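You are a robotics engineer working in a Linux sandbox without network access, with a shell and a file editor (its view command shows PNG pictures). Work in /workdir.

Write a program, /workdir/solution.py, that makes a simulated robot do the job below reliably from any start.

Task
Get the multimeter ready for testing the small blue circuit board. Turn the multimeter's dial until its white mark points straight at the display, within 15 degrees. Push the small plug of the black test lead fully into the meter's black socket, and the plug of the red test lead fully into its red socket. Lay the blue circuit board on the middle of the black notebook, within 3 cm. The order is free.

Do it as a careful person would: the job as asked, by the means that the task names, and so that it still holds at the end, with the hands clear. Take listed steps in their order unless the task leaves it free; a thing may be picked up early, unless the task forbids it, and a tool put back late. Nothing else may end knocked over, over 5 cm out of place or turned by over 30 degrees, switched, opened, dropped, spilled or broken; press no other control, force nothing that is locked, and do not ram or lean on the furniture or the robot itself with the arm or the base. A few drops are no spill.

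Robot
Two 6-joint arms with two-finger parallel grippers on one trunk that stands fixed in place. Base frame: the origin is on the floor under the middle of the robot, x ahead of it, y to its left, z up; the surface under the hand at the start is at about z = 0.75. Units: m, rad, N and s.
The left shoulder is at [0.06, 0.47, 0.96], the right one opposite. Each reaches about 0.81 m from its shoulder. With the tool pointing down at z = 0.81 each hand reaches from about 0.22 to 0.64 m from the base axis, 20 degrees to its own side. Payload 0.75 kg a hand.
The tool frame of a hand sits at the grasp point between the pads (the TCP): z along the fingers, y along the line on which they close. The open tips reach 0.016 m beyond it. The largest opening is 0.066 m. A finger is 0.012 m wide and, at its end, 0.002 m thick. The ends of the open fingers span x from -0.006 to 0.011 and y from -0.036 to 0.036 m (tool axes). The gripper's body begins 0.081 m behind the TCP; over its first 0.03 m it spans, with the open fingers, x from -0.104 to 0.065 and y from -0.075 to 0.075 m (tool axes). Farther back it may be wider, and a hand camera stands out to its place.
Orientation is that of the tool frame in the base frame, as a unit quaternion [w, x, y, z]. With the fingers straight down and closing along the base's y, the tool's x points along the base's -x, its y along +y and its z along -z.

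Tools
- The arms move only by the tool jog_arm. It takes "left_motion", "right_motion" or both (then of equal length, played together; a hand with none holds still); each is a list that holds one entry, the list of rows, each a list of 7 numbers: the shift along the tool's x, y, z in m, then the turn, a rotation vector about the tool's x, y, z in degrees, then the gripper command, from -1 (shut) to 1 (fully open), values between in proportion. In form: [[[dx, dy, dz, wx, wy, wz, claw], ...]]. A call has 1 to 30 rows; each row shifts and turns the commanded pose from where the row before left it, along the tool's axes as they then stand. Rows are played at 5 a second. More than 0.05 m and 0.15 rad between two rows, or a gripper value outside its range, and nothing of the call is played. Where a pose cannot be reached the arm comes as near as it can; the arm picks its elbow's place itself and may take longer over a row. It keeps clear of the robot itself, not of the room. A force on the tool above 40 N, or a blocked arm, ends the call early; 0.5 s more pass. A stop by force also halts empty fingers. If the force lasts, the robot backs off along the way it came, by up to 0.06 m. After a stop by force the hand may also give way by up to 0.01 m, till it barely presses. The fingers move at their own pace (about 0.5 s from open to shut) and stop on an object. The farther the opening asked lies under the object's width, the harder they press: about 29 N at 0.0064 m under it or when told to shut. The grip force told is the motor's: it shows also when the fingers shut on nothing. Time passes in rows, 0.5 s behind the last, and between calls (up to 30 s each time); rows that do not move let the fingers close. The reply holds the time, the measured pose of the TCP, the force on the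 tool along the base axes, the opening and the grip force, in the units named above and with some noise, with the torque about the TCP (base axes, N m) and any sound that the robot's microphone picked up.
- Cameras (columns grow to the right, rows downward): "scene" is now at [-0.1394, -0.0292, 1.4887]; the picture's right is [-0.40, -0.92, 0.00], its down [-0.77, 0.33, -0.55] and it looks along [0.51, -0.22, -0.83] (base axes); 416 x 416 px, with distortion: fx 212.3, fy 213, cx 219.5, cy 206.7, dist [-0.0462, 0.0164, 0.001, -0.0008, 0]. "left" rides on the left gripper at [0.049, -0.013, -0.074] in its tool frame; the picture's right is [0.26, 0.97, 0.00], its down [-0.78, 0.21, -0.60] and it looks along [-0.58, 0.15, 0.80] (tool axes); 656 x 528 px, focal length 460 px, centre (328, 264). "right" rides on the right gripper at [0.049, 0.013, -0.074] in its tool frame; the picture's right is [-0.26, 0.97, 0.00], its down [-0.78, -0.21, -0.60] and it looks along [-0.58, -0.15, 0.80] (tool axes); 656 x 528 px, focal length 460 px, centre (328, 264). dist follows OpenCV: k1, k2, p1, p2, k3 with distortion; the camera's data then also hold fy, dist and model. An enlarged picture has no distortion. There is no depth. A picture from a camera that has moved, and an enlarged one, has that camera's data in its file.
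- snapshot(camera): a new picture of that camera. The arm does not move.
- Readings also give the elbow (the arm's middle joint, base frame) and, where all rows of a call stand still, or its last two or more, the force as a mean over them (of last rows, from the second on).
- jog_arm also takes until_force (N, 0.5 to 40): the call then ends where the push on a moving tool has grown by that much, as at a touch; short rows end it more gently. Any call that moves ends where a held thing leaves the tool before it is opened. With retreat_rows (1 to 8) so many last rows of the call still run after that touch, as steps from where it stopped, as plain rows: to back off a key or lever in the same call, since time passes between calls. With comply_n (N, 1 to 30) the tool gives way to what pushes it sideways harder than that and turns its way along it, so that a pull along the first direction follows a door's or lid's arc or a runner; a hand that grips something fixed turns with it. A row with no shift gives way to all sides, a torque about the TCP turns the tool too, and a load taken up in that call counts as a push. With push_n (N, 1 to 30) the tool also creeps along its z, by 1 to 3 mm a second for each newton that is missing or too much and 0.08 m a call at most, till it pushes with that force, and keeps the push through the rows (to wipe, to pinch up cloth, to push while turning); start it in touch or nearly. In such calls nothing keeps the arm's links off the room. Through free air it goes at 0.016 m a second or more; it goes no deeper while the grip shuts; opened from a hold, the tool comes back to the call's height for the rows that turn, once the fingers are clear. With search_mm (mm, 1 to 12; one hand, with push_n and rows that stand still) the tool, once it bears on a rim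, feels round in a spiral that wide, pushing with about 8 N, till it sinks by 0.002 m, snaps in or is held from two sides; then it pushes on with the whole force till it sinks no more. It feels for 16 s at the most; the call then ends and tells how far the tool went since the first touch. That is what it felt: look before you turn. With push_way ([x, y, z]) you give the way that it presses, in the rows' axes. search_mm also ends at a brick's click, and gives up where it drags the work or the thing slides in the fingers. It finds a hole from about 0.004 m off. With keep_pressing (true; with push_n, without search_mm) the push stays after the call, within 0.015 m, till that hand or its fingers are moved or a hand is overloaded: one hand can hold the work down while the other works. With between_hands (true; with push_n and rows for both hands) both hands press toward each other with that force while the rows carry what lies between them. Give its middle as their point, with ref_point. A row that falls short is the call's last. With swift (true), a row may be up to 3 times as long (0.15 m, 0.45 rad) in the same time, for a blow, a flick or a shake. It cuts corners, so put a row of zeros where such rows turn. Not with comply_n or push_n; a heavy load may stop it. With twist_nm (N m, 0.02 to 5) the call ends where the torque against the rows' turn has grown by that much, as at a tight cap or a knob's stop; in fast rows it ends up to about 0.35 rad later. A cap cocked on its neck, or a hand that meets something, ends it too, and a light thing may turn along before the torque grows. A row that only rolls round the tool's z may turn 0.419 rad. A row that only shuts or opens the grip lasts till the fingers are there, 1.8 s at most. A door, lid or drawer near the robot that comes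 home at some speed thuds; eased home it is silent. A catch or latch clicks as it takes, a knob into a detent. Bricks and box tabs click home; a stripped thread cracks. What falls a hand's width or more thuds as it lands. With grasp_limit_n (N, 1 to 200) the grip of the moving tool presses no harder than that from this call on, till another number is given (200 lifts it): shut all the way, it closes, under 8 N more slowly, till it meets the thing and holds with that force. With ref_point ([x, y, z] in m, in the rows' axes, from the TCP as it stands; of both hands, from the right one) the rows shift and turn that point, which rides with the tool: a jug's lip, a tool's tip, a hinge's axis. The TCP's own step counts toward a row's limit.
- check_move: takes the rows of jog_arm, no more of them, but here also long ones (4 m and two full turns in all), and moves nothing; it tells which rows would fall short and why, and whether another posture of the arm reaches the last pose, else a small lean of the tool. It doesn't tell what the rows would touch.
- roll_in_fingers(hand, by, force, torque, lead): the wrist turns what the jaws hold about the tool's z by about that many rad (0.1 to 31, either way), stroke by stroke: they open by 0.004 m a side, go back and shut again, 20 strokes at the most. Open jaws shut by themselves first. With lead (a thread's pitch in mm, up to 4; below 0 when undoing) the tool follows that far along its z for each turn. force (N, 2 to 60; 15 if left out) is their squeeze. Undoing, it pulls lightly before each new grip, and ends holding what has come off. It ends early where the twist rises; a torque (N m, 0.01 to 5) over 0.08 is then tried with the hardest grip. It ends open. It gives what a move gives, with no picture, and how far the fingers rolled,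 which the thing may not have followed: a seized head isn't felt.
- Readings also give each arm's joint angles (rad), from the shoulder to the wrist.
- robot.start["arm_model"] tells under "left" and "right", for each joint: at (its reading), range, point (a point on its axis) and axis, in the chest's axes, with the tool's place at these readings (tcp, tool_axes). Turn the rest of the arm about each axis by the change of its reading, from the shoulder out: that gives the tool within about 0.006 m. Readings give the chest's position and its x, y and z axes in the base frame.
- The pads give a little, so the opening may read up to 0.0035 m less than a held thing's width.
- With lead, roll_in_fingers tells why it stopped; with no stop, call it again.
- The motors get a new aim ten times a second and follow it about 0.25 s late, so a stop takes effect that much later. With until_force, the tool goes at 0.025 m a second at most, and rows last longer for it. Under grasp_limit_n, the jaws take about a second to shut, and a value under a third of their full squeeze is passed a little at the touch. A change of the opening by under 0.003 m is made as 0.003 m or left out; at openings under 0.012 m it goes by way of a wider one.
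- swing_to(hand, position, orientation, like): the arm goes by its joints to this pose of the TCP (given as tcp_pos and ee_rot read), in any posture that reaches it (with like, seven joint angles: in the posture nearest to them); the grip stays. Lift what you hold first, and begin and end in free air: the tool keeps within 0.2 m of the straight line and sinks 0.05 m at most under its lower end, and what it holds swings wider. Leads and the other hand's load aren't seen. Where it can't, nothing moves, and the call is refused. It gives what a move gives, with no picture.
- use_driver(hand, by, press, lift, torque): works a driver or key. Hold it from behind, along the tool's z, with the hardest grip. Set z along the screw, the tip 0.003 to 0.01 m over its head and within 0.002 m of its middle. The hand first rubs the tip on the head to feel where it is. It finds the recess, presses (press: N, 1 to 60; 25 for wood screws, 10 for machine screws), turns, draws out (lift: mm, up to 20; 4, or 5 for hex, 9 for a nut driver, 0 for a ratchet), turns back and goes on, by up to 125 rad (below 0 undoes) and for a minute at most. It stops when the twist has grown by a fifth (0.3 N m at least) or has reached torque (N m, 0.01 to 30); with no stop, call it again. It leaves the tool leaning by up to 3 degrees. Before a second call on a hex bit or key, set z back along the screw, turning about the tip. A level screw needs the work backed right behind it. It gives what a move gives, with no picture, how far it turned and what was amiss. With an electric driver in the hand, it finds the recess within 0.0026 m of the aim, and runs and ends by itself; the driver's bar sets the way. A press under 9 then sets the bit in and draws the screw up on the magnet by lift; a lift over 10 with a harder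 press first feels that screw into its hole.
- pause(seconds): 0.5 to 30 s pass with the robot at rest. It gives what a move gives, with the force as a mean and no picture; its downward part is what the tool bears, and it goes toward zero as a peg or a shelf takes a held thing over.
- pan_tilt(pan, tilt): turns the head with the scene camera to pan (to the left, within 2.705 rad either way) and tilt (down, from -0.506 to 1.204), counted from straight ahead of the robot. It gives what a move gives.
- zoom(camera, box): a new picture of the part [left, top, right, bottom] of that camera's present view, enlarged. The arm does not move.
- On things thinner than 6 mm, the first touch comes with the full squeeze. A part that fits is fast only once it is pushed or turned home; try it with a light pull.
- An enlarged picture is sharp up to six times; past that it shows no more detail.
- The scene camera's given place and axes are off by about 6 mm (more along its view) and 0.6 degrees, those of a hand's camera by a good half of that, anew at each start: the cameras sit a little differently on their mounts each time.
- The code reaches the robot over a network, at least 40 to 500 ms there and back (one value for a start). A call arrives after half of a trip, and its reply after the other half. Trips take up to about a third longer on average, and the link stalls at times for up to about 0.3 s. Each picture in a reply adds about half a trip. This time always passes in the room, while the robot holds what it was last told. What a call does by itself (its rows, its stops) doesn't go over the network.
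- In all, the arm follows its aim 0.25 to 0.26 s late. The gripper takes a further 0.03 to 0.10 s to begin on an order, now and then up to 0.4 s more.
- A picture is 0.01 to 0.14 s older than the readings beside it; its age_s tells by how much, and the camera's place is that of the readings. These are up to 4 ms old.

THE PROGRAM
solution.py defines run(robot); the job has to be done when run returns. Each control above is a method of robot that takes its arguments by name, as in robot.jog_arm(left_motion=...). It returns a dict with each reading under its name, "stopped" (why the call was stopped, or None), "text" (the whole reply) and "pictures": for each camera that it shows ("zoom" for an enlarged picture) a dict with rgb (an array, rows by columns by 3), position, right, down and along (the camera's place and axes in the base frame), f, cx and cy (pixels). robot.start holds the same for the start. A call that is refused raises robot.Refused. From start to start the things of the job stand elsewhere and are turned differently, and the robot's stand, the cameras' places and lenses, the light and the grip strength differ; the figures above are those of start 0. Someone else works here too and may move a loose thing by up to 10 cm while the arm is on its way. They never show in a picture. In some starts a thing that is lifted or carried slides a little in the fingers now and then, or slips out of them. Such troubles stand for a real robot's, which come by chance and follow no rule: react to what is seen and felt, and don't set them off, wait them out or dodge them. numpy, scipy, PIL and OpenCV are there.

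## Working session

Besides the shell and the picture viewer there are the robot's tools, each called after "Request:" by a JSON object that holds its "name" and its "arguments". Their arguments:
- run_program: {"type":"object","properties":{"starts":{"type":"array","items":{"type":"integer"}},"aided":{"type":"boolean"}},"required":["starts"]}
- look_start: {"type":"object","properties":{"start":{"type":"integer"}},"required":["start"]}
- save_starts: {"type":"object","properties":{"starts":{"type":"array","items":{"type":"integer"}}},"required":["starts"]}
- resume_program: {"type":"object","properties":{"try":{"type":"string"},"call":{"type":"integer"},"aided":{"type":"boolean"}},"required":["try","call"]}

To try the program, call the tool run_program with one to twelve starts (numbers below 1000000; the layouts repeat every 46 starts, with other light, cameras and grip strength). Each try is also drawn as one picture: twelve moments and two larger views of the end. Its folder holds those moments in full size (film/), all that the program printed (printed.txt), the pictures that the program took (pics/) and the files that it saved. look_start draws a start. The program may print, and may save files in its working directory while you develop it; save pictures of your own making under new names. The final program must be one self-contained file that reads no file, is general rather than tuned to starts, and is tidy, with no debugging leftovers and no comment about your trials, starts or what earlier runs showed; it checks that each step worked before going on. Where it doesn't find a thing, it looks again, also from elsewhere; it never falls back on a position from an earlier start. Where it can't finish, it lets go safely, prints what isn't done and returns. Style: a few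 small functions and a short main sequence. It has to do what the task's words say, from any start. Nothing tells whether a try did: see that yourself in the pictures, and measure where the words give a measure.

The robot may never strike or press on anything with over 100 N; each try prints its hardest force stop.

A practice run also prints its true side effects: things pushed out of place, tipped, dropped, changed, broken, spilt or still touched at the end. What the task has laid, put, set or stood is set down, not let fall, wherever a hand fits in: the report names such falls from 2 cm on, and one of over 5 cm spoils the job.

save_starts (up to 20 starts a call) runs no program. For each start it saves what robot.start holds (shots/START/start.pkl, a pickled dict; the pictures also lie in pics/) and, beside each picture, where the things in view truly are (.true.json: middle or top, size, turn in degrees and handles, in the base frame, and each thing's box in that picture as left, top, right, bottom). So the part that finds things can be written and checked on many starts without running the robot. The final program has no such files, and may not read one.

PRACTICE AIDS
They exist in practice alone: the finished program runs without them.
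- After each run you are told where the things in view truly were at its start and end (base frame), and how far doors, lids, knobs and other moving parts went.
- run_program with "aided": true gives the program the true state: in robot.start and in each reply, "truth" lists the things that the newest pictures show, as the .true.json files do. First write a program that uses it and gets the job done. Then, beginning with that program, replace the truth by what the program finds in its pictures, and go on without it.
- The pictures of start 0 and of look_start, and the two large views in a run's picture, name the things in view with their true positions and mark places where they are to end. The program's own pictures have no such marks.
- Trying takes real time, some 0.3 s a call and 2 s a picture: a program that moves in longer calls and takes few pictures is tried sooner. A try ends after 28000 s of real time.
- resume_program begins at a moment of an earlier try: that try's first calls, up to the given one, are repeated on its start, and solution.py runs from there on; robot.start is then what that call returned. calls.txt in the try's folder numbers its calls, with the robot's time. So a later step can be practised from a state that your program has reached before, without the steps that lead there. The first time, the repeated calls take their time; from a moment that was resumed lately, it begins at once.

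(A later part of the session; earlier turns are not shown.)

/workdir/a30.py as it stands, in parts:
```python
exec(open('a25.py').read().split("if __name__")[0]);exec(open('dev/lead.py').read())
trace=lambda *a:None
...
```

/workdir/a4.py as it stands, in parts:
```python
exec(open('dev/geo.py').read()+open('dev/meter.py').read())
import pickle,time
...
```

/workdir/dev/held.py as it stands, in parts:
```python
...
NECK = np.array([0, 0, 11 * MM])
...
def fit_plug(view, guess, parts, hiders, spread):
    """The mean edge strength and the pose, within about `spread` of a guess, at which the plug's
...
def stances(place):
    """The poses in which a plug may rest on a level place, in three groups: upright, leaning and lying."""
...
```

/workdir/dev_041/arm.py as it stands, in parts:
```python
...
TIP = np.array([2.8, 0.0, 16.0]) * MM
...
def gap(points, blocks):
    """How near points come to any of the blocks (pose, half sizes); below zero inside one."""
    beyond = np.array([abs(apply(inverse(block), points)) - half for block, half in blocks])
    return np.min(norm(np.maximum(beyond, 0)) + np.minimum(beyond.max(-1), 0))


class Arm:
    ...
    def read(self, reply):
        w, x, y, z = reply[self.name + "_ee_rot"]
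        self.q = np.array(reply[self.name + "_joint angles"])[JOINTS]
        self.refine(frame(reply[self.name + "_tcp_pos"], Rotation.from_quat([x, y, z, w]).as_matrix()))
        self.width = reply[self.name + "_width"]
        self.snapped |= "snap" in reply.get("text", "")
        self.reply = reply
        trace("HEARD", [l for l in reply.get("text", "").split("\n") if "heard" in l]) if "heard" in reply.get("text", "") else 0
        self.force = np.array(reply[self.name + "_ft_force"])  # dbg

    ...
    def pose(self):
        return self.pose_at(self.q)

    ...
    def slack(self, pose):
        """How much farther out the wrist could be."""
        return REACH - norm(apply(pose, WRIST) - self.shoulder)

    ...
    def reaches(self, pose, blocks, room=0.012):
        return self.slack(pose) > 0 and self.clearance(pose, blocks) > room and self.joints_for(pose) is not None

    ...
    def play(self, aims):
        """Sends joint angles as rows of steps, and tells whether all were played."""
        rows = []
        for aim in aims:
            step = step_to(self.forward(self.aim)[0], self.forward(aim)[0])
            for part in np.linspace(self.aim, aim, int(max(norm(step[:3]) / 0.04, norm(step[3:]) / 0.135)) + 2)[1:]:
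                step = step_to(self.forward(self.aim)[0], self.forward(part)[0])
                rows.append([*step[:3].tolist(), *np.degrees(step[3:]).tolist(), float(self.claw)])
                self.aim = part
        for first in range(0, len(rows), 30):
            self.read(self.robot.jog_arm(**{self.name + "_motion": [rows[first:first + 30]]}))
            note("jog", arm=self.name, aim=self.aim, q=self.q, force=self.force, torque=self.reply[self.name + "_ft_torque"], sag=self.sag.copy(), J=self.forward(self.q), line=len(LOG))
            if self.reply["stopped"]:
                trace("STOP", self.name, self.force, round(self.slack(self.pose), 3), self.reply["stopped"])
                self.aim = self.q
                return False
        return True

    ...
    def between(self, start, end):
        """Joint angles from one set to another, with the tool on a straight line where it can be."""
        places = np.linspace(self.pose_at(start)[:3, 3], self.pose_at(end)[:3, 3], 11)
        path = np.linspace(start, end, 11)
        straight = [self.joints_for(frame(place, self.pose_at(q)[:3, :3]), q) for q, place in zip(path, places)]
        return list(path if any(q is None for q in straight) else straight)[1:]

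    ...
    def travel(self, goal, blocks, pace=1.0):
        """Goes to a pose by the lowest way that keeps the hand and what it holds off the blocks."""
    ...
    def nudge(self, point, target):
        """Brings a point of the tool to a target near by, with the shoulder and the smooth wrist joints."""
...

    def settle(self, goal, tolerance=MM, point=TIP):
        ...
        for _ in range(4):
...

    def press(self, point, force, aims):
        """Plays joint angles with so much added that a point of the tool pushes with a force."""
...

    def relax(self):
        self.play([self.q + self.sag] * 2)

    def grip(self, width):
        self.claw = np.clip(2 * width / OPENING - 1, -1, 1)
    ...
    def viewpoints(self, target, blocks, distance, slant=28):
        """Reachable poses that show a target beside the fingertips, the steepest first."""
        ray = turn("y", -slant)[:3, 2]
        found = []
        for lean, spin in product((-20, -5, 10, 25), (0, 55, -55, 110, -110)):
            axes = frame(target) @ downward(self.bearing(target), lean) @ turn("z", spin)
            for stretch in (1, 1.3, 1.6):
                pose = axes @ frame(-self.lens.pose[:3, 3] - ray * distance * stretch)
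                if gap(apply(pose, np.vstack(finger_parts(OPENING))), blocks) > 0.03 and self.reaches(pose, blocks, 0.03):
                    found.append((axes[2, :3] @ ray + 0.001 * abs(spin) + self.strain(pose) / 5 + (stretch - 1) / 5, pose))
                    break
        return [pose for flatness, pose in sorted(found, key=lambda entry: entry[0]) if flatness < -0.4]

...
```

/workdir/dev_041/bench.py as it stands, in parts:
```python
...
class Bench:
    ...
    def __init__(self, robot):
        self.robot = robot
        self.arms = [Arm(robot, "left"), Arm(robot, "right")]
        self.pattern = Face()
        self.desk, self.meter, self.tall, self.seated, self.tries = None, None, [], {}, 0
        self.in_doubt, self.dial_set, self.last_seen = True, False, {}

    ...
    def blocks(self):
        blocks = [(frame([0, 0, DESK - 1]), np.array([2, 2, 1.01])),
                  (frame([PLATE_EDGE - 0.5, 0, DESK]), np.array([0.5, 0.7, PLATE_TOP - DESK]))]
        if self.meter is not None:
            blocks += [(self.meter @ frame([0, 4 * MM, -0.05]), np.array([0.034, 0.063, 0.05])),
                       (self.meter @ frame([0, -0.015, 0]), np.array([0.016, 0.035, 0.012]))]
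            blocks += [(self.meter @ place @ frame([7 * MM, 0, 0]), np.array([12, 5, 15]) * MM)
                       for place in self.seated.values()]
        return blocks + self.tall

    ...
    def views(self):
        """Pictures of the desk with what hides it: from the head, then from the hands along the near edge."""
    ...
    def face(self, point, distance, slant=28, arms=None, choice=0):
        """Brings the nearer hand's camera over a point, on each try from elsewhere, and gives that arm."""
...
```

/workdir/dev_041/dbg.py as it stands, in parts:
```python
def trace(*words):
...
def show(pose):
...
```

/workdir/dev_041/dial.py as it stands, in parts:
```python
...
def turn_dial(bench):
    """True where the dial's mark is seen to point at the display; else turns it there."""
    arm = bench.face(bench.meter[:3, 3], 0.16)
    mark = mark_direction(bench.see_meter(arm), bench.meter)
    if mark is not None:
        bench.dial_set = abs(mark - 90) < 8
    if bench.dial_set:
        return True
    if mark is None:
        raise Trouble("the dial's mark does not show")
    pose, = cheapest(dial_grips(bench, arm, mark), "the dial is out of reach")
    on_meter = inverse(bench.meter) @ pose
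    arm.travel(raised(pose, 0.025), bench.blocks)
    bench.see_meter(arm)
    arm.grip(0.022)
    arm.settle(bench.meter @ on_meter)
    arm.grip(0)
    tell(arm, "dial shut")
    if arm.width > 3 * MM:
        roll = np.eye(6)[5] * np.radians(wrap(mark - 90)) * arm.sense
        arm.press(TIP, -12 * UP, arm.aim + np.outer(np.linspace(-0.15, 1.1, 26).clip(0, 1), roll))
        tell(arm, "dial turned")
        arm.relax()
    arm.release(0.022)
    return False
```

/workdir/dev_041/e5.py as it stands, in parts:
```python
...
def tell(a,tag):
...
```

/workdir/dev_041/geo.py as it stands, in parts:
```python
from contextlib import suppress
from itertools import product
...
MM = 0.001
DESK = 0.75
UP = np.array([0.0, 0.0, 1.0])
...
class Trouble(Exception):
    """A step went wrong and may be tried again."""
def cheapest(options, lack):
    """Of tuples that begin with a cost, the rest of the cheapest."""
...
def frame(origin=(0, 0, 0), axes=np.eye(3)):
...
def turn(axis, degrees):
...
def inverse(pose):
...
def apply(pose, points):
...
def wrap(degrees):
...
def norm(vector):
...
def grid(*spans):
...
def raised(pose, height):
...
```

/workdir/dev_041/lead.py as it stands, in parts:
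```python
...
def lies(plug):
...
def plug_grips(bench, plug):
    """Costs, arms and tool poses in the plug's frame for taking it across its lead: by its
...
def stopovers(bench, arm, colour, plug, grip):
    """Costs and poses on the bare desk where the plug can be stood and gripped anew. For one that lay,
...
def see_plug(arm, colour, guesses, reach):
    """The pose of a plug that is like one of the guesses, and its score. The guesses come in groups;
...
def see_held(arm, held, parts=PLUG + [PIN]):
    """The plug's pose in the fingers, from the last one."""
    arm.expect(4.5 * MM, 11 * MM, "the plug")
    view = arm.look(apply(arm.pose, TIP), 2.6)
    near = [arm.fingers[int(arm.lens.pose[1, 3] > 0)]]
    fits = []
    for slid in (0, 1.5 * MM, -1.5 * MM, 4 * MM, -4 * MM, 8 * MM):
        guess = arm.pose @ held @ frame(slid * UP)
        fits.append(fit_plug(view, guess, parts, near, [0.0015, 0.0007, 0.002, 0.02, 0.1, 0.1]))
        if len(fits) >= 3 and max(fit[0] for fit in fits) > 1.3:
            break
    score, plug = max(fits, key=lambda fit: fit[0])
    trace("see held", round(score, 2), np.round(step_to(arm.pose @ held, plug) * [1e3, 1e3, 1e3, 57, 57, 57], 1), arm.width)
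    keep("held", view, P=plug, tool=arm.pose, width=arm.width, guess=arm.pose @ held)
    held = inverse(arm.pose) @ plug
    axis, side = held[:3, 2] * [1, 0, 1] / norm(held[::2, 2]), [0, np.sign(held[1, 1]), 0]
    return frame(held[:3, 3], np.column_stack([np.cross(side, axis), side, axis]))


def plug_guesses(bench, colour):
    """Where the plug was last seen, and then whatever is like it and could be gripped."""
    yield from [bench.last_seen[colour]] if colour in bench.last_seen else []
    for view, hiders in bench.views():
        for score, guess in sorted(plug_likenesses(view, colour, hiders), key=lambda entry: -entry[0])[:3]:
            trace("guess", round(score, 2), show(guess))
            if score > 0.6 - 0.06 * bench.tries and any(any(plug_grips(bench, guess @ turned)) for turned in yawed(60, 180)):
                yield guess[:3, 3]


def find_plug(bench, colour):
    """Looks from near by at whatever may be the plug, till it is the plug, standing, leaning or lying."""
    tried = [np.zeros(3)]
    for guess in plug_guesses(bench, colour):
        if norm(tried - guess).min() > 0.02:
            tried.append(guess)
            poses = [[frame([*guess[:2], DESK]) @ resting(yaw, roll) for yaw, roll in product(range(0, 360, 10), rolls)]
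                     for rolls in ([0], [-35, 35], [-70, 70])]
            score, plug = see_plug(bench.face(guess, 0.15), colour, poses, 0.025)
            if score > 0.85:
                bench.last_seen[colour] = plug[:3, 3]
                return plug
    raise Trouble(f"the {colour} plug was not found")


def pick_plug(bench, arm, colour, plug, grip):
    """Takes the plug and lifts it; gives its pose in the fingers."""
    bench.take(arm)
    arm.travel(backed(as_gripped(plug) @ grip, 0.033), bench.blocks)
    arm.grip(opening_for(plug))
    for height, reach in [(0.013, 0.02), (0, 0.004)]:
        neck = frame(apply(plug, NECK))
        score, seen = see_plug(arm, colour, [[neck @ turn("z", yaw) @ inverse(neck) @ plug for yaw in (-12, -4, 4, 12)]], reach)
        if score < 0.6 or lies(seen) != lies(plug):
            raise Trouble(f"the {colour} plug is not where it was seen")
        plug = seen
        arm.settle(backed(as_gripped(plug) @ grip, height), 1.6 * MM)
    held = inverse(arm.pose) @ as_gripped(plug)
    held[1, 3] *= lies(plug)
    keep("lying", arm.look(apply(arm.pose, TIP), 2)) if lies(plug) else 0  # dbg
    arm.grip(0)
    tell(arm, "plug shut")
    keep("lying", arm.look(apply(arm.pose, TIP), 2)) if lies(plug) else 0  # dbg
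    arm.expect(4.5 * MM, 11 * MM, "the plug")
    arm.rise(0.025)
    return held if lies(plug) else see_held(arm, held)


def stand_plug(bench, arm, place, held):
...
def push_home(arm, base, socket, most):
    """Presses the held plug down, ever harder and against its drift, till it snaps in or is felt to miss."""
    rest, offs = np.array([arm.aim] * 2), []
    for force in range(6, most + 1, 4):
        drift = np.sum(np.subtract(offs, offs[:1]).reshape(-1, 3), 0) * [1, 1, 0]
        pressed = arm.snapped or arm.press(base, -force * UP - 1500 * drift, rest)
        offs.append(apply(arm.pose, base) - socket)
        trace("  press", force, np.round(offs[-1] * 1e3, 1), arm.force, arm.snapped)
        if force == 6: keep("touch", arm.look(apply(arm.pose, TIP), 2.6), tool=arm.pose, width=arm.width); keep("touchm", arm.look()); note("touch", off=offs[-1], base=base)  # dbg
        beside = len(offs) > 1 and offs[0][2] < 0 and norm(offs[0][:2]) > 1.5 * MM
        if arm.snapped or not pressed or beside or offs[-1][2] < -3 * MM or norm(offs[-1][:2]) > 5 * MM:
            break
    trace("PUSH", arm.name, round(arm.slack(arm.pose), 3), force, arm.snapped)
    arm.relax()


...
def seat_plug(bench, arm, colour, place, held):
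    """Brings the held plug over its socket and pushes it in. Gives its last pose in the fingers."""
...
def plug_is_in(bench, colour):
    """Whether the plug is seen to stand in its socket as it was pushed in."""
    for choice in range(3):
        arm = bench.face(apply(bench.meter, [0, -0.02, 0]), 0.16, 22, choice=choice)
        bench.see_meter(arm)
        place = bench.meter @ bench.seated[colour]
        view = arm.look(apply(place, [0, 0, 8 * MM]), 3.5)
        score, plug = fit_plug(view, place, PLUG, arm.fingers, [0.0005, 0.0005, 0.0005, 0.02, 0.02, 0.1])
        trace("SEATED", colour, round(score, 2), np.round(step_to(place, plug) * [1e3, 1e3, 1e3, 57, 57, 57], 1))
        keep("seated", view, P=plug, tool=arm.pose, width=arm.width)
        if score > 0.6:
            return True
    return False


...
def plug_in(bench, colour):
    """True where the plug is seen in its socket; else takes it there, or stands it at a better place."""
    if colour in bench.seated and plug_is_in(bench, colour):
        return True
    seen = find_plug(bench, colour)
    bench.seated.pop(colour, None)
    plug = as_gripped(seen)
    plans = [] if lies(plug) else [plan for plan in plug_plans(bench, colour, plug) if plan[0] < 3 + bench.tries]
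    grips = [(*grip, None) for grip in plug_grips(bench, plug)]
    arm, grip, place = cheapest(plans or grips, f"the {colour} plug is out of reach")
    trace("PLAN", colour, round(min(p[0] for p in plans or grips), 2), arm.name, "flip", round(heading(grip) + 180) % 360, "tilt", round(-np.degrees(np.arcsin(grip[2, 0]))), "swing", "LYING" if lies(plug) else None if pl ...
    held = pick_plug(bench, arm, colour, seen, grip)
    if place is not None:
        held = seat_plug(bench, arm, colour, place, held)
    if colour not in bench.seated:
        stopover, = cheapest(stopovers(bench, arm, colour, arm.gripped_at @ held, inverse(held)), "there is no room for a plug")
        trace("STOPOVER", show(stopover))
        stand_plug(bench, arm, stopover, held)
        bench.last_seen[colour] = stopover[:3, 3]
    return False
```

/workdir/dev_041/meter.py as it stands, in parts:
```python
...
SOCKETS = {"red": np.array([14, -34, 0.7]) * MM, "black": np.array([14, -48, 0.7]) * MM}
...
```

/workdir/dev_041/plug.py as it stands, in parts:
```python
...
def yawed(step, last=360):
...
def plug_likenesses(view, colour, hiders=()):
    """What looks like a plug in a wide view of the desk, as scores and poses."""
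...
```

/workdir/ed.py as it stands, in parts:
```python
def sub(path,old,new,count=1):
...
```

```bash
cd /workdir; python3 - <<'EOF'
from ed import *
# sounds
sub('dev/geo.py','from contextlib import suppress','import re\nfrom contextlib import suppress')
sub('dev/arm.py','''        self.snapped |= "snap" in reply.get("text", "")
''','''        for sound in re.findall(r"\\b(snap|pop)\\b", reply.get("text", "")):
            self.snapped = sound == "snap"
''')
sub('dev/arm.py','''    def relax(self):
        self.play([self.q + self.sag] * 2)

''','')
sub('dev/arm.py','''        """Reachable poses that show a target beside the fingertips, the steepest first."""
        ray = turn("y", -slant)[:3, 2]
''','''        """Reachable poses that show a target between the open fingertips, the steepest first."""
        ray = turn("y", -slant)[:3, 2] - [0, 9 * self.lens.pose[1, 3], 0]
''')
# dial
sub('dev/dial.py','''    arm.settle(bench.meter @ on_meter)
''','''    arm.settle(raised(bench.meter @ on_meter, 4 * MM))
    arm.nudge(TIP, apply(bench.meter @ on_meter, TIP))
''')
sub('dev/dial.py','''        roll = np.eye(6)[5] * np.radians(wrap(mark - 90)) * arm.sense
        arm.press(TIP, -12 * UP, arm.aim + np.outer(np.linspace(-0.15, 1.1, 26).clip(0, 1), roll))
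        tell(arm, "dial turned")
        arm.relax()
''','''        roll = np.eye(6)[5] * np.radians(wrap(mark - 90)) * arm.sense
        aims = arm.aim + np.outer(np.linspace(-0.15, 1.1, 26).clip(0, 1), roll)
        arm.press(TIP, -15 * UP, aims)
        tell(arm, "dial turned")
        arm.play(aims[-2:])
''')
# bench
sub('dev/bench.py','(self.meter @ frame([0, -0.015, 0]), np.array([0.016, 0.035, 0.012]))]','(self.meter, np.array([0.016, 0.016, 0.012]))]')
sub('dev/bench.py','self.in_doubt, self.dial_set, self.last_seen = True, False, {}','self.in_doubt, self.dial_set, self.haunts = True, False, {colour: [] for colour in SOCKETS}')
# lead
between('dev/lead.py','    fits = []\n    for slid','    trace("see held"','''    fits, guess = [], arm.pose @ held
    for slid in np.array([0, 1.5, -1.5, 4, -4]) * MM:
        score, plug = fit_plug(view, guess @ frame(slid * UP), parts, near, [0.0015, 0.0007, 0.002, 0.02, 0.1, 0.1])
        fits.append((score - 50 * norm(plug[:3, 3] - guess[:3, 3]), plug))
        if len(fits) >= 3 and max(fit[0] for fit in fits) > 1.1:
            break
    score, plug = max(fits, key=lambda fit: fit[0])
''')
between('dev/lead.py','def plug_guesses(','def pick_plug(','''def plug_guesses(bench, colour):
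    """Where the plug has been, whatever is like it and could be gripped, and the multimeter's face."""
    yield from reversed(bench.haunts[colour])
    for view, hiders in bench.views():
        for score, guess in sorted(plug_likenesses(view, colour, hiders), key=lambda entry: -entry[0])[:3]:
            trace("guess", round(score, 2), show(guess))
            if score > 0.6 - 0.06 * bench.tries and any(any(plug_grips(bench, guess @ turned)) for turned in yawed(60, 180)):
                yield guess[:3, 3]
        if bench.haunts[colour]:
            yield from apply(bench.meter, [[0.01, -0.04, 0], [-0.015, -0.04, 0], [0.01, 0, 0], [-0.015, 0, 0], [0, 0.04, 0]])


def find_plug(bench, colour):
    """Looks from near by at wherever the plug may be, till it sees it standing, leaning or lying."""
    tried = [np.zeros(3)]
    for guess in plug_guesses(bench, colour):
        if norm(tried - guess).min() > 0.02:
            tried.append(guess)
            score, plug = see_plug(bench.face(guess, 0.15, 22), colour, stances(guess), 0.025)
            if score > 0.85 and gap(apply(plug, NECK), bench.blocks) > -8 * MM * lies(plug):
                bench.haunts[colour].append(np.r_[plug[:2, 3], guess[2]])
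                return plug
    raise Trouble(f"the {colour} plug was not found")


''')
sub('dev/lead.py','''    trace("PUSH", arm.name, round(arm.slack(arm.pose), 3), force, arm.snapped)
    arm.relax()''','''    trace("PUSH", arm.name, round(arm.slack(arm.pose), 3), force, arm.snapped)
    arm.play(rest)''')
sub('dev/lead.py','''[0.0005, 0.0005, 0.0005, 0.02, 0.02, 0.1])''','''[0.0001, 0.0001, 0.0002, 0.005, 0.005, 0.1])''')
sub('dev/lead.py','''        if score > 0.6:
            return True
    return False''','''        if score > 0.8:
            return True
    return False''')
between('dev/lead.py','''    if place is not None:
        held = seat_plug''','''    return False''','''    try:
        if place is not None:
            held = seat_plug(bench, arm, colour, place, held)
        if colour not in bench.seated:
            stopover, = cheapest(stopovers(bench, arm, colour, arm.gripped_at @ held, inverse(held)), "there is no room for a plug")
            trace("STOPOVER", show(stopover))
            stand_plug(bench, arm, stopover, held)
    finally:
        bench.haunts[colour].append(np.r_[apply(arm.pose, TIP)[:2], DESK])
''')
EOF
sed -i 's/ and gap(apply(plug, NECK), bench.blocks) > -8 \* MM \* lies(plug):/ and gap(apply(plug, NECK), bench.blocks[1:]) > 0:/' dev/lead.py; grep -n "relax\|last_seen" dev/{arm,bench,dial,board,lead,main}.py; cat dev/e19.py; tail -25 dev/lead.py
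```

```text
def run(robot):
    bench = Bench(robot)
    for colour in SOCKETS:
        try:
            if bench.in_doubt:
                bench.find_meter()
            bench.tries = 0
            seen = find_plug(bench, colour)
            arm, grip = cheapest(plug_grips(bench, as_gripped(seen)), "no grip")
            held = pick_plug(bench, arm, colour, seen, grip)
            stopover, = cheapest(stopovers(bench, arm, colour, arm.gripped_at @ held, inverse(held)), "no room")
            for spin, lean in product((0, 30, -30, 60, -60, 90, -90), (52, -52)):
                pose = raised(stopover, 0.014) @ turn("z", spin) @ turn("x", lean) @ inverse(held)
                if arm.reaches(pose, bench.blocks, 0.0) and arm.reaches(raised(pose, 0.02), bench.blocks, 0.0):
                    break
            arm.travel(raised(pose, 0.02), bench.blocks, 0.7)
            arm.glide(pose)
            arm.release(0.03)
            bench.last_seen[colour] = stopover[:3, 3]
            for k in range(4):
                seen = find_plug(bench, colour)
                print(colour, k, "roll", round(roll_of(seen)), "pitch", round(np.degrees(np.arcsin(seen[2, 0]))))
                if not lies(seen):
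                    break
                plug_in(bench, colour)
        except Trouble as trouble:
            print(str(trouble)[:60]); trace("TROUBLE", trouble)
            bench.let_go()
    return norm(plug - apply(bench.meter, SOCKETS[colour])) - 4 * max(PLATE_EDGE + 0.06 - plug[0], 0)


def plug_in(bench, colour):
    """True where the plug is seen in its socket; else takes it there, or stands it at a better place."""
    if colour in bench.seated and plug_is_in(bench, colour):
        return True
    seen = find_plug(bench, colour)
    bench.seated.pop(colour, None)
    plug = as_gripped(seen)
    plans = [] if lies(plug) else [plan for plan in plug_plans(bench, colour, plug) if plan[0] < 3 + bench.tries]
    grips = [(*grip, None) for grip in plug_grips(bench, plug)]
    arm, grip, place = cheapest(plans or grips, f"the {colour} plug is out of reach")
    trace("PLAN", colour, round(min(p[0] for p in plans or grips), 2), arm.name, "flip", round(heading(grip) + 180) % 360, "tilt", round(-np.degrees(np.arcsin(grip[2, 0]))), "swing", "LYING" if lies(plug) else None if place is None else round(wrap(heading(place) - AWAY[colour])))
    held = pick_plug(bench, arm, colour, seen, grip)
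    try:
        if place is not None:
            held = seat_plug(bench, arm, colour, place, held)
        if colour not in bench.seated:
            stopover, = cheapest(stopovers(bench, arm, colour, arm.gripped_at @ held, inverse(held)), "there is no room for a plug")
            trace("STOPOVER", show(stopover))
            stand_plug(bench, arm, stopover, held)
    finally:
        bench.haunts[colour].append(np.r_[apply(arm.pose, TIP)[:2], DESK])
    return False
```

```bash
cd /workdir; python3 - <<'EOF'
from ed import *
sub('dev/lead.py','[[0.01, -0.04, 0], [-0.015, -0.04, 0], [0.01, 0, 0], [-0.015, 0, 0], [0, 0.04, 0]]','grid((0.012, -0.012, 2), (-0.036, 0.044, 3), (0, 0, 1))')
EOF
cat > dev/e20.py <<'EOF'


REAL, DROPPED = seat_plug, set()
def seat_plug(bench, arm, colour, place, held):
    if colour in DROPPED:
        return REAL(bench, arm, colour, place, held)
    DROPPED.add(colour)
    rng = np.random.default_rng(int(abs(bench.meter[0, 3]) * 1e5) + len(DROPPED))
    for _ in range(30):
        pose = bench.meter @ frame([*rng.uniform(-0.035, 0.02, 1), *rng.uniform(-0.02, 0.035, 1), 0.028]) @ place @ inverse(held)
        if arm.reaches(pose, bench.blocks):
            break
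    arm.travel(pose, bench.blocks, 0.7)
    arm.grip(0.03)
    trace("DROPPED", colour, np.round(apply(inverse(bench.meter), apply(arm.pose, TIP)) * 1e3))
    raise Trouble("dropped")
EOF
./mk.sh xlib.py main.py
```

```text
(no output)
```

Request:
{"name": "run_program", "arguments": {"starts": [0,4,17,22,23,24,25,26], "aided": true}}

```text
start 0: the program ran to its end; ended at 488 s after 249 calls; force stops 0; side effects: none; picture: runs/042_start0/film.png
truly, at the start (base frame, m): range dial middle [0.349, -0.048, 0.78], turned to 45.0 degrees (shut 0.0, open 270.0); multimeter middle [0.353, -0.048, 0.763], turned -95.0 degrees; salvaged circuit board middle [0.3, -0.166, 0.754], turned -109.0 degrees; notebook middle [0.59, -0.138, 0.756], turned -90.0 degrees; test probe middle [0.348, 0.19, 0.755], turned -90.0 degrees; small battery middle [0.479, 0.138, 0.759], turned -78.0 degrees; case screw middle [0.502, 0.057, 0.756], turned 50.0 degrees; case screw middle [0.516, 0.047, 0.756], turned -50.0 degrees; power resistor middle [0.486, -0.408, 0.758], turned -84.0 degrees; test lead middle [0.27, -0.082, 0.753]; ruler middle [0.426, -0.36, 0.751], turned -90.0 degrees; small battery middle [0.461, 0.196, 0.759], turned -87.0 degrees; test lead middle [0.244, 0.162, 0.743]; case screw middle [0.529, 0.056, 0.756], turned 5.0 degrees; screw tray middle [0.525, 0.05, 0.756], turned -94.0 degrees; small battery middle [0.524, 0.139, 0.759], turned -98.0 degrees
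truly, at the end (base frame, m): range dial middle [0.35, -0.059, 0.78], turned to 135.0 degrees (shut 0.0, open 270.0); test lead plug middle [0.3, -0.082, 0.784], turned 26.0 degrees; multimeter middle [0.354, -0.058, 0.763], turned -82.0 degrees; test lead plug middle [0.321, -0.072, 0.784], turned -114.0 degrees; salvaged circuit board middle [0.592, -0.135, 0.767], turned -149.0 degrees; notebook middle [0.59, -0.138, 0.756], turned -90.0 degrees; test probe middle [0.292, -0.262, 0.755], turned -89.0 degrees; spare circuit board middle [0.37, -0.24, 0.754], turned -90.0 degrees; test probe middle [0.348, 0.19, 0.755], turned -90.0 degrees; steel parts dish middle [0.3, -0.48, 0.771], turned -90.0 degrees; test lead middle [0.276, 0.145, 0.755]; ruler middle [0.426, -0.36, 0.751], turned -90.0 degrees; small battery middle [0.461, 0.196, 0.759], turned -87.0 degrees; glass fuse middle [0.492, -0.303, 0.757], turned -98.0 degrees; test lead middle [0.267, -0.064, 0.755]; power resistor middle [0.486, -0.408, 0.758], turned -84.0 degrees
truly, parts that move: range dial turns from 0 (shut) to 270 (open) degrees: 45 at the start, 44.8 to 135 on the way, 135 at the end
Trouble: the right arm was stopped: stopped in row 9 (right hand): the held thing left the tool; the commanded pose is now the measured one.
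All done.
PLAN red 0.9 right flip 0 tilt 12 swing 60
PUSH right 0.153 14 True
PLAN black 0.84 right flip 180 tilt 12 swing 15
PUSH right 0.141 22 True
STOP right [-0.4 -1.4 -0.3] 0.228 stopped in row 9 (right ha

start 4: the program ran to its end; ended at 349 s after 196 calls; force stops 0; side effects: none; picture: runs/042_start4/film.png
truly, at the start (base frame, m): range dial middle [0.293, 0.042, 0.78], turned to 45.0 degrees (shut 0.0, open 270.0); test lead plug middle [0.408, -0.195, 0.757], turned 59.0 degrees; multimeter middle [0.297, 0.042, 0.763], turned -83.0 degrees; test lead plug middle [0.445, 0.1, 0.757], turned -105.0 degrees; salvaged circuit board middle [0.281, -0.157, 0.754], turned 53.0 degrees; notebook middle [0.609, -0.122, 0.756], turned 10.0 degrees; spare circuit board middle [0.42, -0.24, 0.754], turned -90.0 degrees; test probe middle [0.342, -0.26, 0.755], turned -90.0 degrees; ruler middle [0.476, -0.36, 0.751], turned -90.0 degrees; glass fuse middle [0.542, -0.302, 0.757], turned -98.0 degrees; blown fuse middle [0.582, -0.304, 0.757], turned -88.0 degrees; power resistor middle [0.536, -0.408, 0.758], turned -84.0 degrees; test probe middle [0.402, 0.19, 0.755], turned -89.0 degrees; steel parts dish middle [0.35, -0.48, 0.771], turned -90.0 degrees; test lead middle [0.322, -0.042, 0.752]; parts tray middle [0.585, -0.37, 0.758], turned -92.0 degrees
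truly, at the end (base frame, m): range dial middle [0.294, 0.045, 0.78], turned to 135.0 degrees (shut 0.0, open 270.0); test lead plug middle [0.242, 0.025, 0.784], turned 7.0 degrees; multimeter middle [0.298, 0.045, 0.763], turned -84.0 degrees; test lead plug middle [0.266, 0.03, 0.784], turned -152.0 degrees; salvaged circuit board middle [0.61, -0.118, 0.767], turned -58.0 degrees; notebook middle [0.609, -0.122, 0.756], turned 10.0 degrees; test probe middle [0.342, -0.259, 0.755], turned -87.0 degrees; test lead middle [0.323, 0.16, 0.764]; steel parts dish middle [0.35, -0.48, 0.771], turned -90.0 degrees; test probe middle [0.402, 0.19, 0.755], turned -90.0 degrees; spare circuit board middle [0.42, -0.24, 0.754], turned -90.0 degrees; ruler middle [0.476, -0.36, 0.751], turned -90.0 degrees; small battery middle [0.511, 0.196, 0.759], turned -87.0 degrees; glass fuse middle [0.542, -0.302, 0.757], turned -98.0 degrees; small battery middle [0.545, 0.195, 0.759], turned -91.0 degrees; test lead middle [0.299, 0.007, 0.757]
truly, parts that move: range dial turns from 0 (shut) to 270 (open) degrees: 45 at the start, 44 to 135 on the way, 135 at the end
All done.
PLAN red 0.22 left flip 180 tilt 12 swing 15
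PUSH left 0.097 10 True
PLAN black 1.36 right flip 180 tilt 2 swing 0
PUSH right 0.06 14 True

start 17: the program ran to its end; ended at 437 s after 202 calls; force stops 0; side effects: none; picture: runs/042_start17/film.png
truly, at the start (base frame, m): range dial middle [0.376, -0.046, 0.78], turned to 45.0 degrees (shut 0.0, open 270.0); multimeter middle [0.377, -0.042, 0.763], turned -12.0 degrees; salvaged circuit board middle [0.385, -0.175, 0.754], turned -126.0 degrees; notebook middle [0.603, -0.114, 0.756], turned 174.0 degrees; case screw middle [0.502, 0.058, 0.756], turned 50.0 degrees; test lead middle [0.242, 0.12, 0.748]; case screw middle [0.516, 0.047, 0.756], turned -50.0 degrees; small battery middle [0.479, 0.138, 0.759], turned -78.0 degrees; test probe middle [0.348, 0.19, 0.755], turned -90.0 degrees; screw tray middle [0.525, 0.05, 0.756], turned -94.0 degrees; case screw middle [0.529, 0.056, 0.756], turned 5.0 degrees; spare circuit board middle [0.37, -0.24, 0.754], turned -90.0 degrees; case screw middle [0.543, 0.044, 0.756], turned -10.0 degrees; small battery middle [0.461, 0.196, 0.759], turned -87.0 degrees; test lead middle [0.189, -0.027, 0.728]; small battery middle [0.524, 0.139, 0.759], turned -98.0 degrees
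truly, at the end (base frame, m): range dial middle [0.377, -0.048, 0.78], turned to 135.0 degrees (shut 0.0, open 270.0); test lead plug middle [0.374, -0.098, 0.784], turned -1.0 degrees; multimeter middle [0.378, -0.044, 0.763], turned -14.0 degrees; test lead plug middle [0.379, -0.08, 0.784], turned -46.0 degrees; salvaged circuit board middle [0.598, -0.115, 0.767], turned -146.0 degrees; notebook middle [0.603, -0.114, 0.756], turned 174.0 degrees; test probe middle [0.292, -0.26, 0.755], turned -89.0 degrees; spare circuit board middle [0.37, -0.24, 0.754], turned -90.0 degrees; test probe middle [0.348, 0.19, 0.755], turned -90.0 degrees; steel parts dish middle [0.3, -0.48, 0.771], turned -90.0 degrees; ruler middle [0.426, -0.36, 0.751], turned -90.0 degrees; test lead middle [0.279, 0.11, 0.755]; glass fuse middle [0.492, -0.302, 0.757], turned -98.0 degrees; small battery middle [0.461, 0.196, 0.759], turned -87.0 degrees; power resistor middle [0.486, -0.408, 0.758], turned -84.0 degrees; small battery middle [0.495, 0.195, 0.759], turned -91.0 degrees
truly, parts that move: range dial turns from 0 (shut) to 270 (open) degrees: 45 at the start, 44.8 to 135.3 on the way, 135 at the end; computer power button slides from 0 (shut) to 2 (open) mm: -0 at the start, -0 to -0 on the way, -0 at the end
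All done.
PLAN red 0.66 right flip 0 tilt 22 swing 60
PUSH right 0.079 6 True
PLAN black 2.29 right flip 0 tilt 32 swing -90
PUSH right 0.047 6 True

start 22: the program ran to its end; ended at 497 s after 270 calls; force stops 0; side effects: none; picture: runs/042_start22/film.png
truly, at the start (base frame, m): range dial middle [0.351, 0.105, 0.78], turned to 45.0 degrees (shut 0.0, open 270.0); multimeter middle [0.355, 0.104, 0.763], turned -99.0 degrees; test lead plug middle [0.355, -0.009, 0.757], turned -165.0 degrees; salvaged circuit board middle [0.351, -0.103, 0.754], turned 71.0 degrees; notebook middle [0.626, -0.069, 0.756], turned 89.0 degrees; test probe middle [0.391, -0.21, 0.756], turned -90.0 degrees; test lead middle [0.435, 0.177, 0.753]; spare circuit board middle [0.47, -0.19, 0.754], turned -90.0 degrees; test probe middle [0.452, 0.24, 0.755], turned -90.0 degrees; small battery middle [0.579, 0.188, 0.759], turned -78.0 degrees; test lead middle [0.271, -0.098, 0.674]; small battery middle [0.561, 0.246, 0.759], turned -87.0 degrees; case screw middle [0.602, 0.107, 0.756], turned 50.0 degrees; ruler middle [0.526, -0.31, 0.751], turned -90.0 degrees; case screw middle [0.616, 0.097, 0.756], turned -50.0 degrees; small battery middle [0.595, 0.245, 0.759], turned -91.0 degrees
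truly, at the end (base frame, m): range dial middle [0.349, 0.105, 0.78], turned to 135.0 degrees (shut 0.0, open 270.0); test lead plug middle [0.299, 0.093, 0.784], turned 82.0 degrees; multimeter middle [0.353, 0.105, 0.763], turned -98.0 degrees; test lead plug middle [0.318, 0.094, 0.784], turned 155.0 degrees; salvaged circuit board middle [0.62, -0.064, 0.767], turned 37.0 degrees; notebook middle [0.626, -0.069, 0.756], turned 89.0 degrees; steel parts dish middle [0.4, -0.43, 0.771], turned -90.0 degrees; test probe middle [0.39, -0.21, 0.756], turned -90.0 degrees; test probe middle [0.452, 0.24, 0.755], turned -90.0 degrees; test lead middle [0.422, 0.185, 0.756]; spare circuit board middle [0.47, -0.19, 0.754], turned -90.0 degrees; ruler middle [0.526, -0.31, 0.751], turned -90.0 degrees; small battery middle [0.561, 0.246, 0.759], turned -87.0 degrees; glass fuse middle [0.592, -0.253, 0.757], turned -98.0 degrees; small battery middle [0.595, 0.245, 0.759], turned -91.0 degrees; small battery middle [0.579, 0.188, 0.759], turned -78.0 degrees
truly, parts that move: range dial turns from 0 (shut) to 270 (open) degrees: 45 at the start, 44 to 135.7 on the way, 135 at the end
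All done.
PLAN red 0.25 left flip 0 tilt 12 swing -15
PUSH left 0.17 10 True
PLAN black 0.0 right flip 0 tilt 12 swing None
STOPOVER [310. -40. 750.] yaw -60.0 z [0. 0. 1.]
PLAN black 1.17 left flip 0 tilt 12 swing 90
PUSH left 0.177 10 True

start 23: the program ran to its end; ended at 395 s after 230 calls; force stops 0; side effects: none; picture: runs/042_start23/film.png
truly, at the start (base frame, m): range dial middle [0.269, 0.049, 0.78], turned to 45.0 degrees (shut 0.0, open 270.0); multimeter middle [0.273, 0.048, 0.763], turned -105.0 degrees; salvaged circuit board middle [0.337, -0.051, 0.754], turned -132.0 degrees; notebook middle [0.535, -0.078, 0.756], turned -7.0 degrees; test probe middle [0.352, 0.24, 0.755], turned -90.0 degrees; test lead middle [0.35, 0.274, 0.753]; small battery middle [0.461, 0.246, 0.759], turned -87.0 degrees; small battery middle [0.479, 0.188, 0.759], turned -78.0 degrees; small battery middle [0.495, 0.245, 0.759], turned -91.0 degrees; test probe middle [0.291, -0.21, 0.756], turned -90.0 degrees; spare circuit board middle [0.37, -0.19, 0.754], turned -90.0 degrees; battery tray middle [0.51, 0.22, 0.758], turned -88.0 degrees; small battery middle [0.524, 0.189, 0.759], turned -98.0 degrees; small battery middle [0.529, 0.245, 0.759], turned -95.0 degrees; case screw middle [0.502, 0.107, 0.756], turned 50.0 degrees; case screw middle [0.529, 0.106, 0.756], turned 5.0 degrees
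truly, at the end (base frame, m): range dial middle [0.272, 0.057, 0.78], turned to 135.0 degrees (shut 0.0, open 270.0); test lead plug middle [0.22, 0.053, 0.784], turned 73.0 degrees; multimeter middle [0.276, 0.055, 0.763], turned -108.0 degrees; test lead plug middle [0.241, 0.054, 0.784], turned 177.0 degrees; salvaged circuit board middle [0.532, -0.079, 0.767], turned -141.0 degrees; notebook middle [0.535, -0.078, 0.756], turned -7.0 degrees; test lead middle [0.322, 0.256, 0.756]; steel parts dish middle [0.3, -0.43, 0.771], turned -90.0 degrees; test probe middle [0.352, 0.24, 0.755], turned -90.0 degrees; test probe middle [0.291, -0.21, 0.756], turned -89.0 degrees; spare circuit board middle [0.37, -0.19, 0.754], turned -90.0 degrees; ruler middle [0.426, -0.31, 0.751], turned -90.0 degrees; small battery middle [0.461, 0.246, 0.759], turned -87.0 degrees; power resistor middle [0.486, -0.358, 0.758], turned -84.0 degrees; small battery middle [0.495, 0.245, 0.759], turned -91.0 degrees; glass fuse middle [0.492, -0.253, 0.757], turned -98.0 degrees
truly, parts that move: range dial turns from 0 (shut) to 270 (open) degrees: 45 at the start, 44.2 to 135 on the way, 135 at the end
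All done.
PLAN black 1.05 right flip 180 tilt 12 swing 90
PUSH right 0.079 34 False
PUSH right 0.065 18 True
PLAN red 0.38 left flip 180 tilt 12 swing 15
PUSH left 0.112 10 True

start 24: the program ran to its end; ended at 360 s after 203 calls; force stops 0; side effects: none; picture: runs/042_start24/film.png
truly, at the start (base frame, m): range dial middle [0.425, 0.03, 0.78], turned to 45.0 degrees (shut 0.0, open 270.0); multimeter middle [0.421, 0.028, 0.763], turned 115.0 degrees; salvaged circuit board middle [0.414, -0.077, 0.754], turned -173.0 degrees; notebook middle [0.617, -0.149, 0.756], turned 98.0 degrees; spare circuit board middle [0.42, -0.24, 0.754], turned -90.0 degrees; test probe middle [0.342, -0.26, 0.755], turned -90.0 degrees; glass fuse middle [0.542, -0.303, 0.757], turned -98.0 degrees; ruler middle [0.476, -0.36, 0.751], turned -90.0 degrees; blown fuse middle [0.582, -0.304, 0.757], turned -88.0 degrees; test lead middle [0.304, 0.122, 0.752]; test probe middle [0.398, 0.19, 0.755], turned -91.0 degrees; power resistor middle [0.536, -0.408, 0.758], turned -84.0 degrees; glass fuse middle [0.622, -0.305, 0.757], turned -78.0 degrees; parts tray middle [0.585, -0.37, 0.758], turned -92.0 degrees; power resistor middle [0.58, -0.41, 0.758], turned -89.0 degrees; steel parts dish middle [0.35, -0.48, 0.771], turned -90.0 degrees
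truly, at the end (base frame, m): range dial middle [0.419, 0.04, 0.78], turned to 135.0 degrees (shut 0.0, open 270.0); test lead plug middle [0.453, 0.079, 0.784], turned -63.0 degrees; multimeter middle [0.415, 0.038, 0.763], turned 117.0 degrees; test lead plug middle [0.438, 0.065, 0.784], turned 28.0 degrees; salvaged circuit board middle [0.618, -0.144, 0.767], turned -149.0 degrees; notebook middle [0.617, -0.149, 0.756], turned 98.0 degrees; test probe middle [0.342, -0.259, 0.755], turned -89.0 degrees; test probe middle [0.398, 0.19, 0.755], turned -91.0 degrees; steel parts dish middle [0.35, -0.48, 0.771], turned -90.0 degrees; spare circuit board middle [0.42, -0.24, 0.754], turned -90.0 degrees; test lead middle [0.343, 0.131, 0.757]; ruler middle [0.476, -0.36, 0.751], turned -90.0 degrees; small battery middle [0.511, 0.196, 0.759], turned -87.0 degrees; glass fuse middle [0.542, -0.303, 0.757], turned -98.0 degrees; test lead middle [0.278, 0.02, 0.744]; power resistor middle [0.536, -0.408, 0.758], turned -84.0 degrees
truly, parts that move: range dial turns from 0 (shut) to 270 (open) degrees: 45 at the start, 45 to 137.5 on the way, 135 at the end
All done.
PLAN black 1.1 left flip 180 tilt 12 swing 90
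PUSH left 0.063 14 True
PLAN red 1.55 left flip 180 tilt 2 swing 0
PUSH left 0.03 22 True

start 25: the program ran to its end; ended at 384 s after 197 calls; force stops 0; side effects: none; picture: runs/042_start25/film.png
truly, at the start (base frame, m): range dial middle [0.372, 0.053, 0.78], turned to 45.0 degrees (shut 0.0, open 270.0); test lead plug middle [0.265, -0.036, 0.757], turned 48.0 degrees; multimeter middle [0.376, 0.053, 0.763], turned -93.0 degrees; test lead plug middle [0.347, 0.137, 0.757], turned 45.0 degrees; salvaged circuit board middle [0.415, -0.043, 0.754], turned -22.0 degrees; notebook middle [0.574, 0.001, 0.756], turned 96.0 degrees; test lead middle [0.34, 0.254, 0.752]; test probe middle [0.402, 0.29, 0.755], turned -89.0 degrees; test probe middle [0.341, -0.16, 0.756], turned -90.0 degrees; small battery middle [0.529, 0.238, 0.759], turned -78.0 degrees; small battery middle [0.511, 0.296, 0.759], turned -87.0 degrees; case screw middle [0.552, 0.158, 0.756], turned 50.0 degrees; spare circuit board middle [0.42, -0.14, 0.754], turned -90.0 degrees; small battery middle [0.545, 0.295, 0.759], turned -91.0 degrees; battery tray middle [0.56, 0.27, 0.758], turned -88.0 degrees; small battery middle [0.574, 0.239, 0.759], turned -98.0 degrees
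truly, at the end (base frame, m): range dial middle [0.365, 0.059, 0.78], turned to 135.0 degrees (shut 0.0, open 270.0); test lead plug middle [0.311, 0.047, 0.784], turned 28.0 degrees; multimeter middle [0.369, 0.059, 0.763], turned -96.0 degrees; test lead plug middle [0.336, 0.05, 0.784], turned -169.0 degrees; salvaged circuit board middle [0.572, 0.008, 0.767], turned -43.0 degrees; notebook middle [0.574, 0.001, 0.756], turned 96.0 degrees; steel parts dish middle [0.35, -0.38, 0.771], turned -90.0 degrees; test lead middle [0.348, 0.248, 0.757]; test probe middle [0.402, 0.29, 0.755], turned -89.0 degrees; test probe middle [0.342, -0.16, 0.755], turned -89.0 degrees; ruler middle [0.476, -0.26, 0.751], turned -90.0 degrees; spare circuit board middle [0.42, -0.14, 0.754], turned -90.0 degrees; small battery middle [0.511, 0.296, 0.759], turned -87.0 degrees; small battery middle [0.529, 0.238, 0.759], turned -78.0 degrees; power resistor middle [0.536, -0.308, 0.758], turned -84.0 degrees; small battery middle [0.545, 0.295, 0.759], turned -91.0 degrees
truly, parts that move: range dial turns from 0 (shut) to 270 (open) degrees: 45 at the start, 44.5 to 135 on the way, 135 at the end
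All done.
PLAN black 0.15 left flip 0 tilt 12 swing 30
PUSH left 0.086 10 True
PLAN red 0.97 left flip 180 tilt 12 swing 15
PUSH left 0.07 10 True

start 26: the program ran to its end; ended at 375 s after 200 calls; force stops 0; side effects: none; picture: runs/042_start26/film.png
truly, at the start (base frame, m): range dial middle [0.36, 0.013, 0.78], turned to 45.0 degrees (shut 0.0, open 270.0); multimeter middle [0.359, 0.017, 0.763], turned 20.0 degrees; test lead plug middle [0.291, 0.174, 0.757], turned -65.0 degrees; salvaged circuit board middle [0.344, -0.12, 0.754], turned -148.0 degrees; notebook middle [0.585, -0.087, 0.756], turned 71.0 degrees; test probe middle [0.291, -0.21, 0.756], turned -90.0 degrees; spare circuit board middle [0.37, -0.19, 0.754], turned -90.0 degrees; test lead middle [0.285, -0.047, 0.757]; test probe middle [0.35, 0.24, 0.756], turned -90.0 degrees; test lead middle [0.329, 0.295, 0.753]; ruler middle [0.426, -0.31, 0.751], turned -90.0 degrees; small battery middle [0.479, 0.188, 0.759], turned -78.0 degrees; glass fuse middle [0.492, -0.253, 0.757], turned -98.0 degrees; case screw middle [0.502, 0.107, 0.756], turned 50.0 degrees; small battery middle [0.461, 0.246, 0.759], turned -87.0 degrees; case screw middle [0.516, 0.097, 0.756], turned -50.0 degrees
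truly, at the end (base frame, m): range dial middle [0.358, 0.018, 0.78], turned to 135.0 degrees (shut 0.0, open 270.0); test lead plug middle [0.382, -0.026, 0.784], turned 28.0 degrees; multimeter middle [0.356, 0.021, 0.763], turned 20.0 degrees; test lead plug middle [0.379, -0.005, 0.784], turned -54.0 degrees; salvaged circuit board middle [0.582, -0.087, 0.767], turned -145.0 degrees; notebook middle [0.585, -0.087, 0.756], turned 71.0 degrees; steel parts dish middle [0.3, -0.43, 0.771], turned -90.0 degrees; test probe middle [0.352, 0.24, 0.755], turned -89.0 degrees; test probe middle [0.291, -0.21, 0.756], turned -90.0 degrees; test lead middle [0.35, 0.231, 0.757]; ruler middle [0.426, -0.31, 0.751], turned -90.0 degrees; spare circuit board middle [0.37, -0.19, 0.754], turned -90.0 degrees; small battery middle [0.461, 0.246, 0.759], turned -87.0 degrees; power resistor middle [0.486, -0.358, 0.758], turned -84.0 degrees; small battery middle [0.495, 0.245, 0.759], turned -91.0 degrees; glass fuse middle [0.492, -0.253, 0.757], turned -98.0 degrees
truly, parts that move: range dial turns from 0 (shut) to 270 (open) degrees: 45 at the start, 44.7 to 135 on the way, 135 at the end
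All done.
PLAN black 1.33 right flip 0 tilt -10 swing -75
PUSH right 0.07 18 True
PLAN red 0.53 left flip 180 tilt 12 swing 15
PUSH left 0.039 18 True
```

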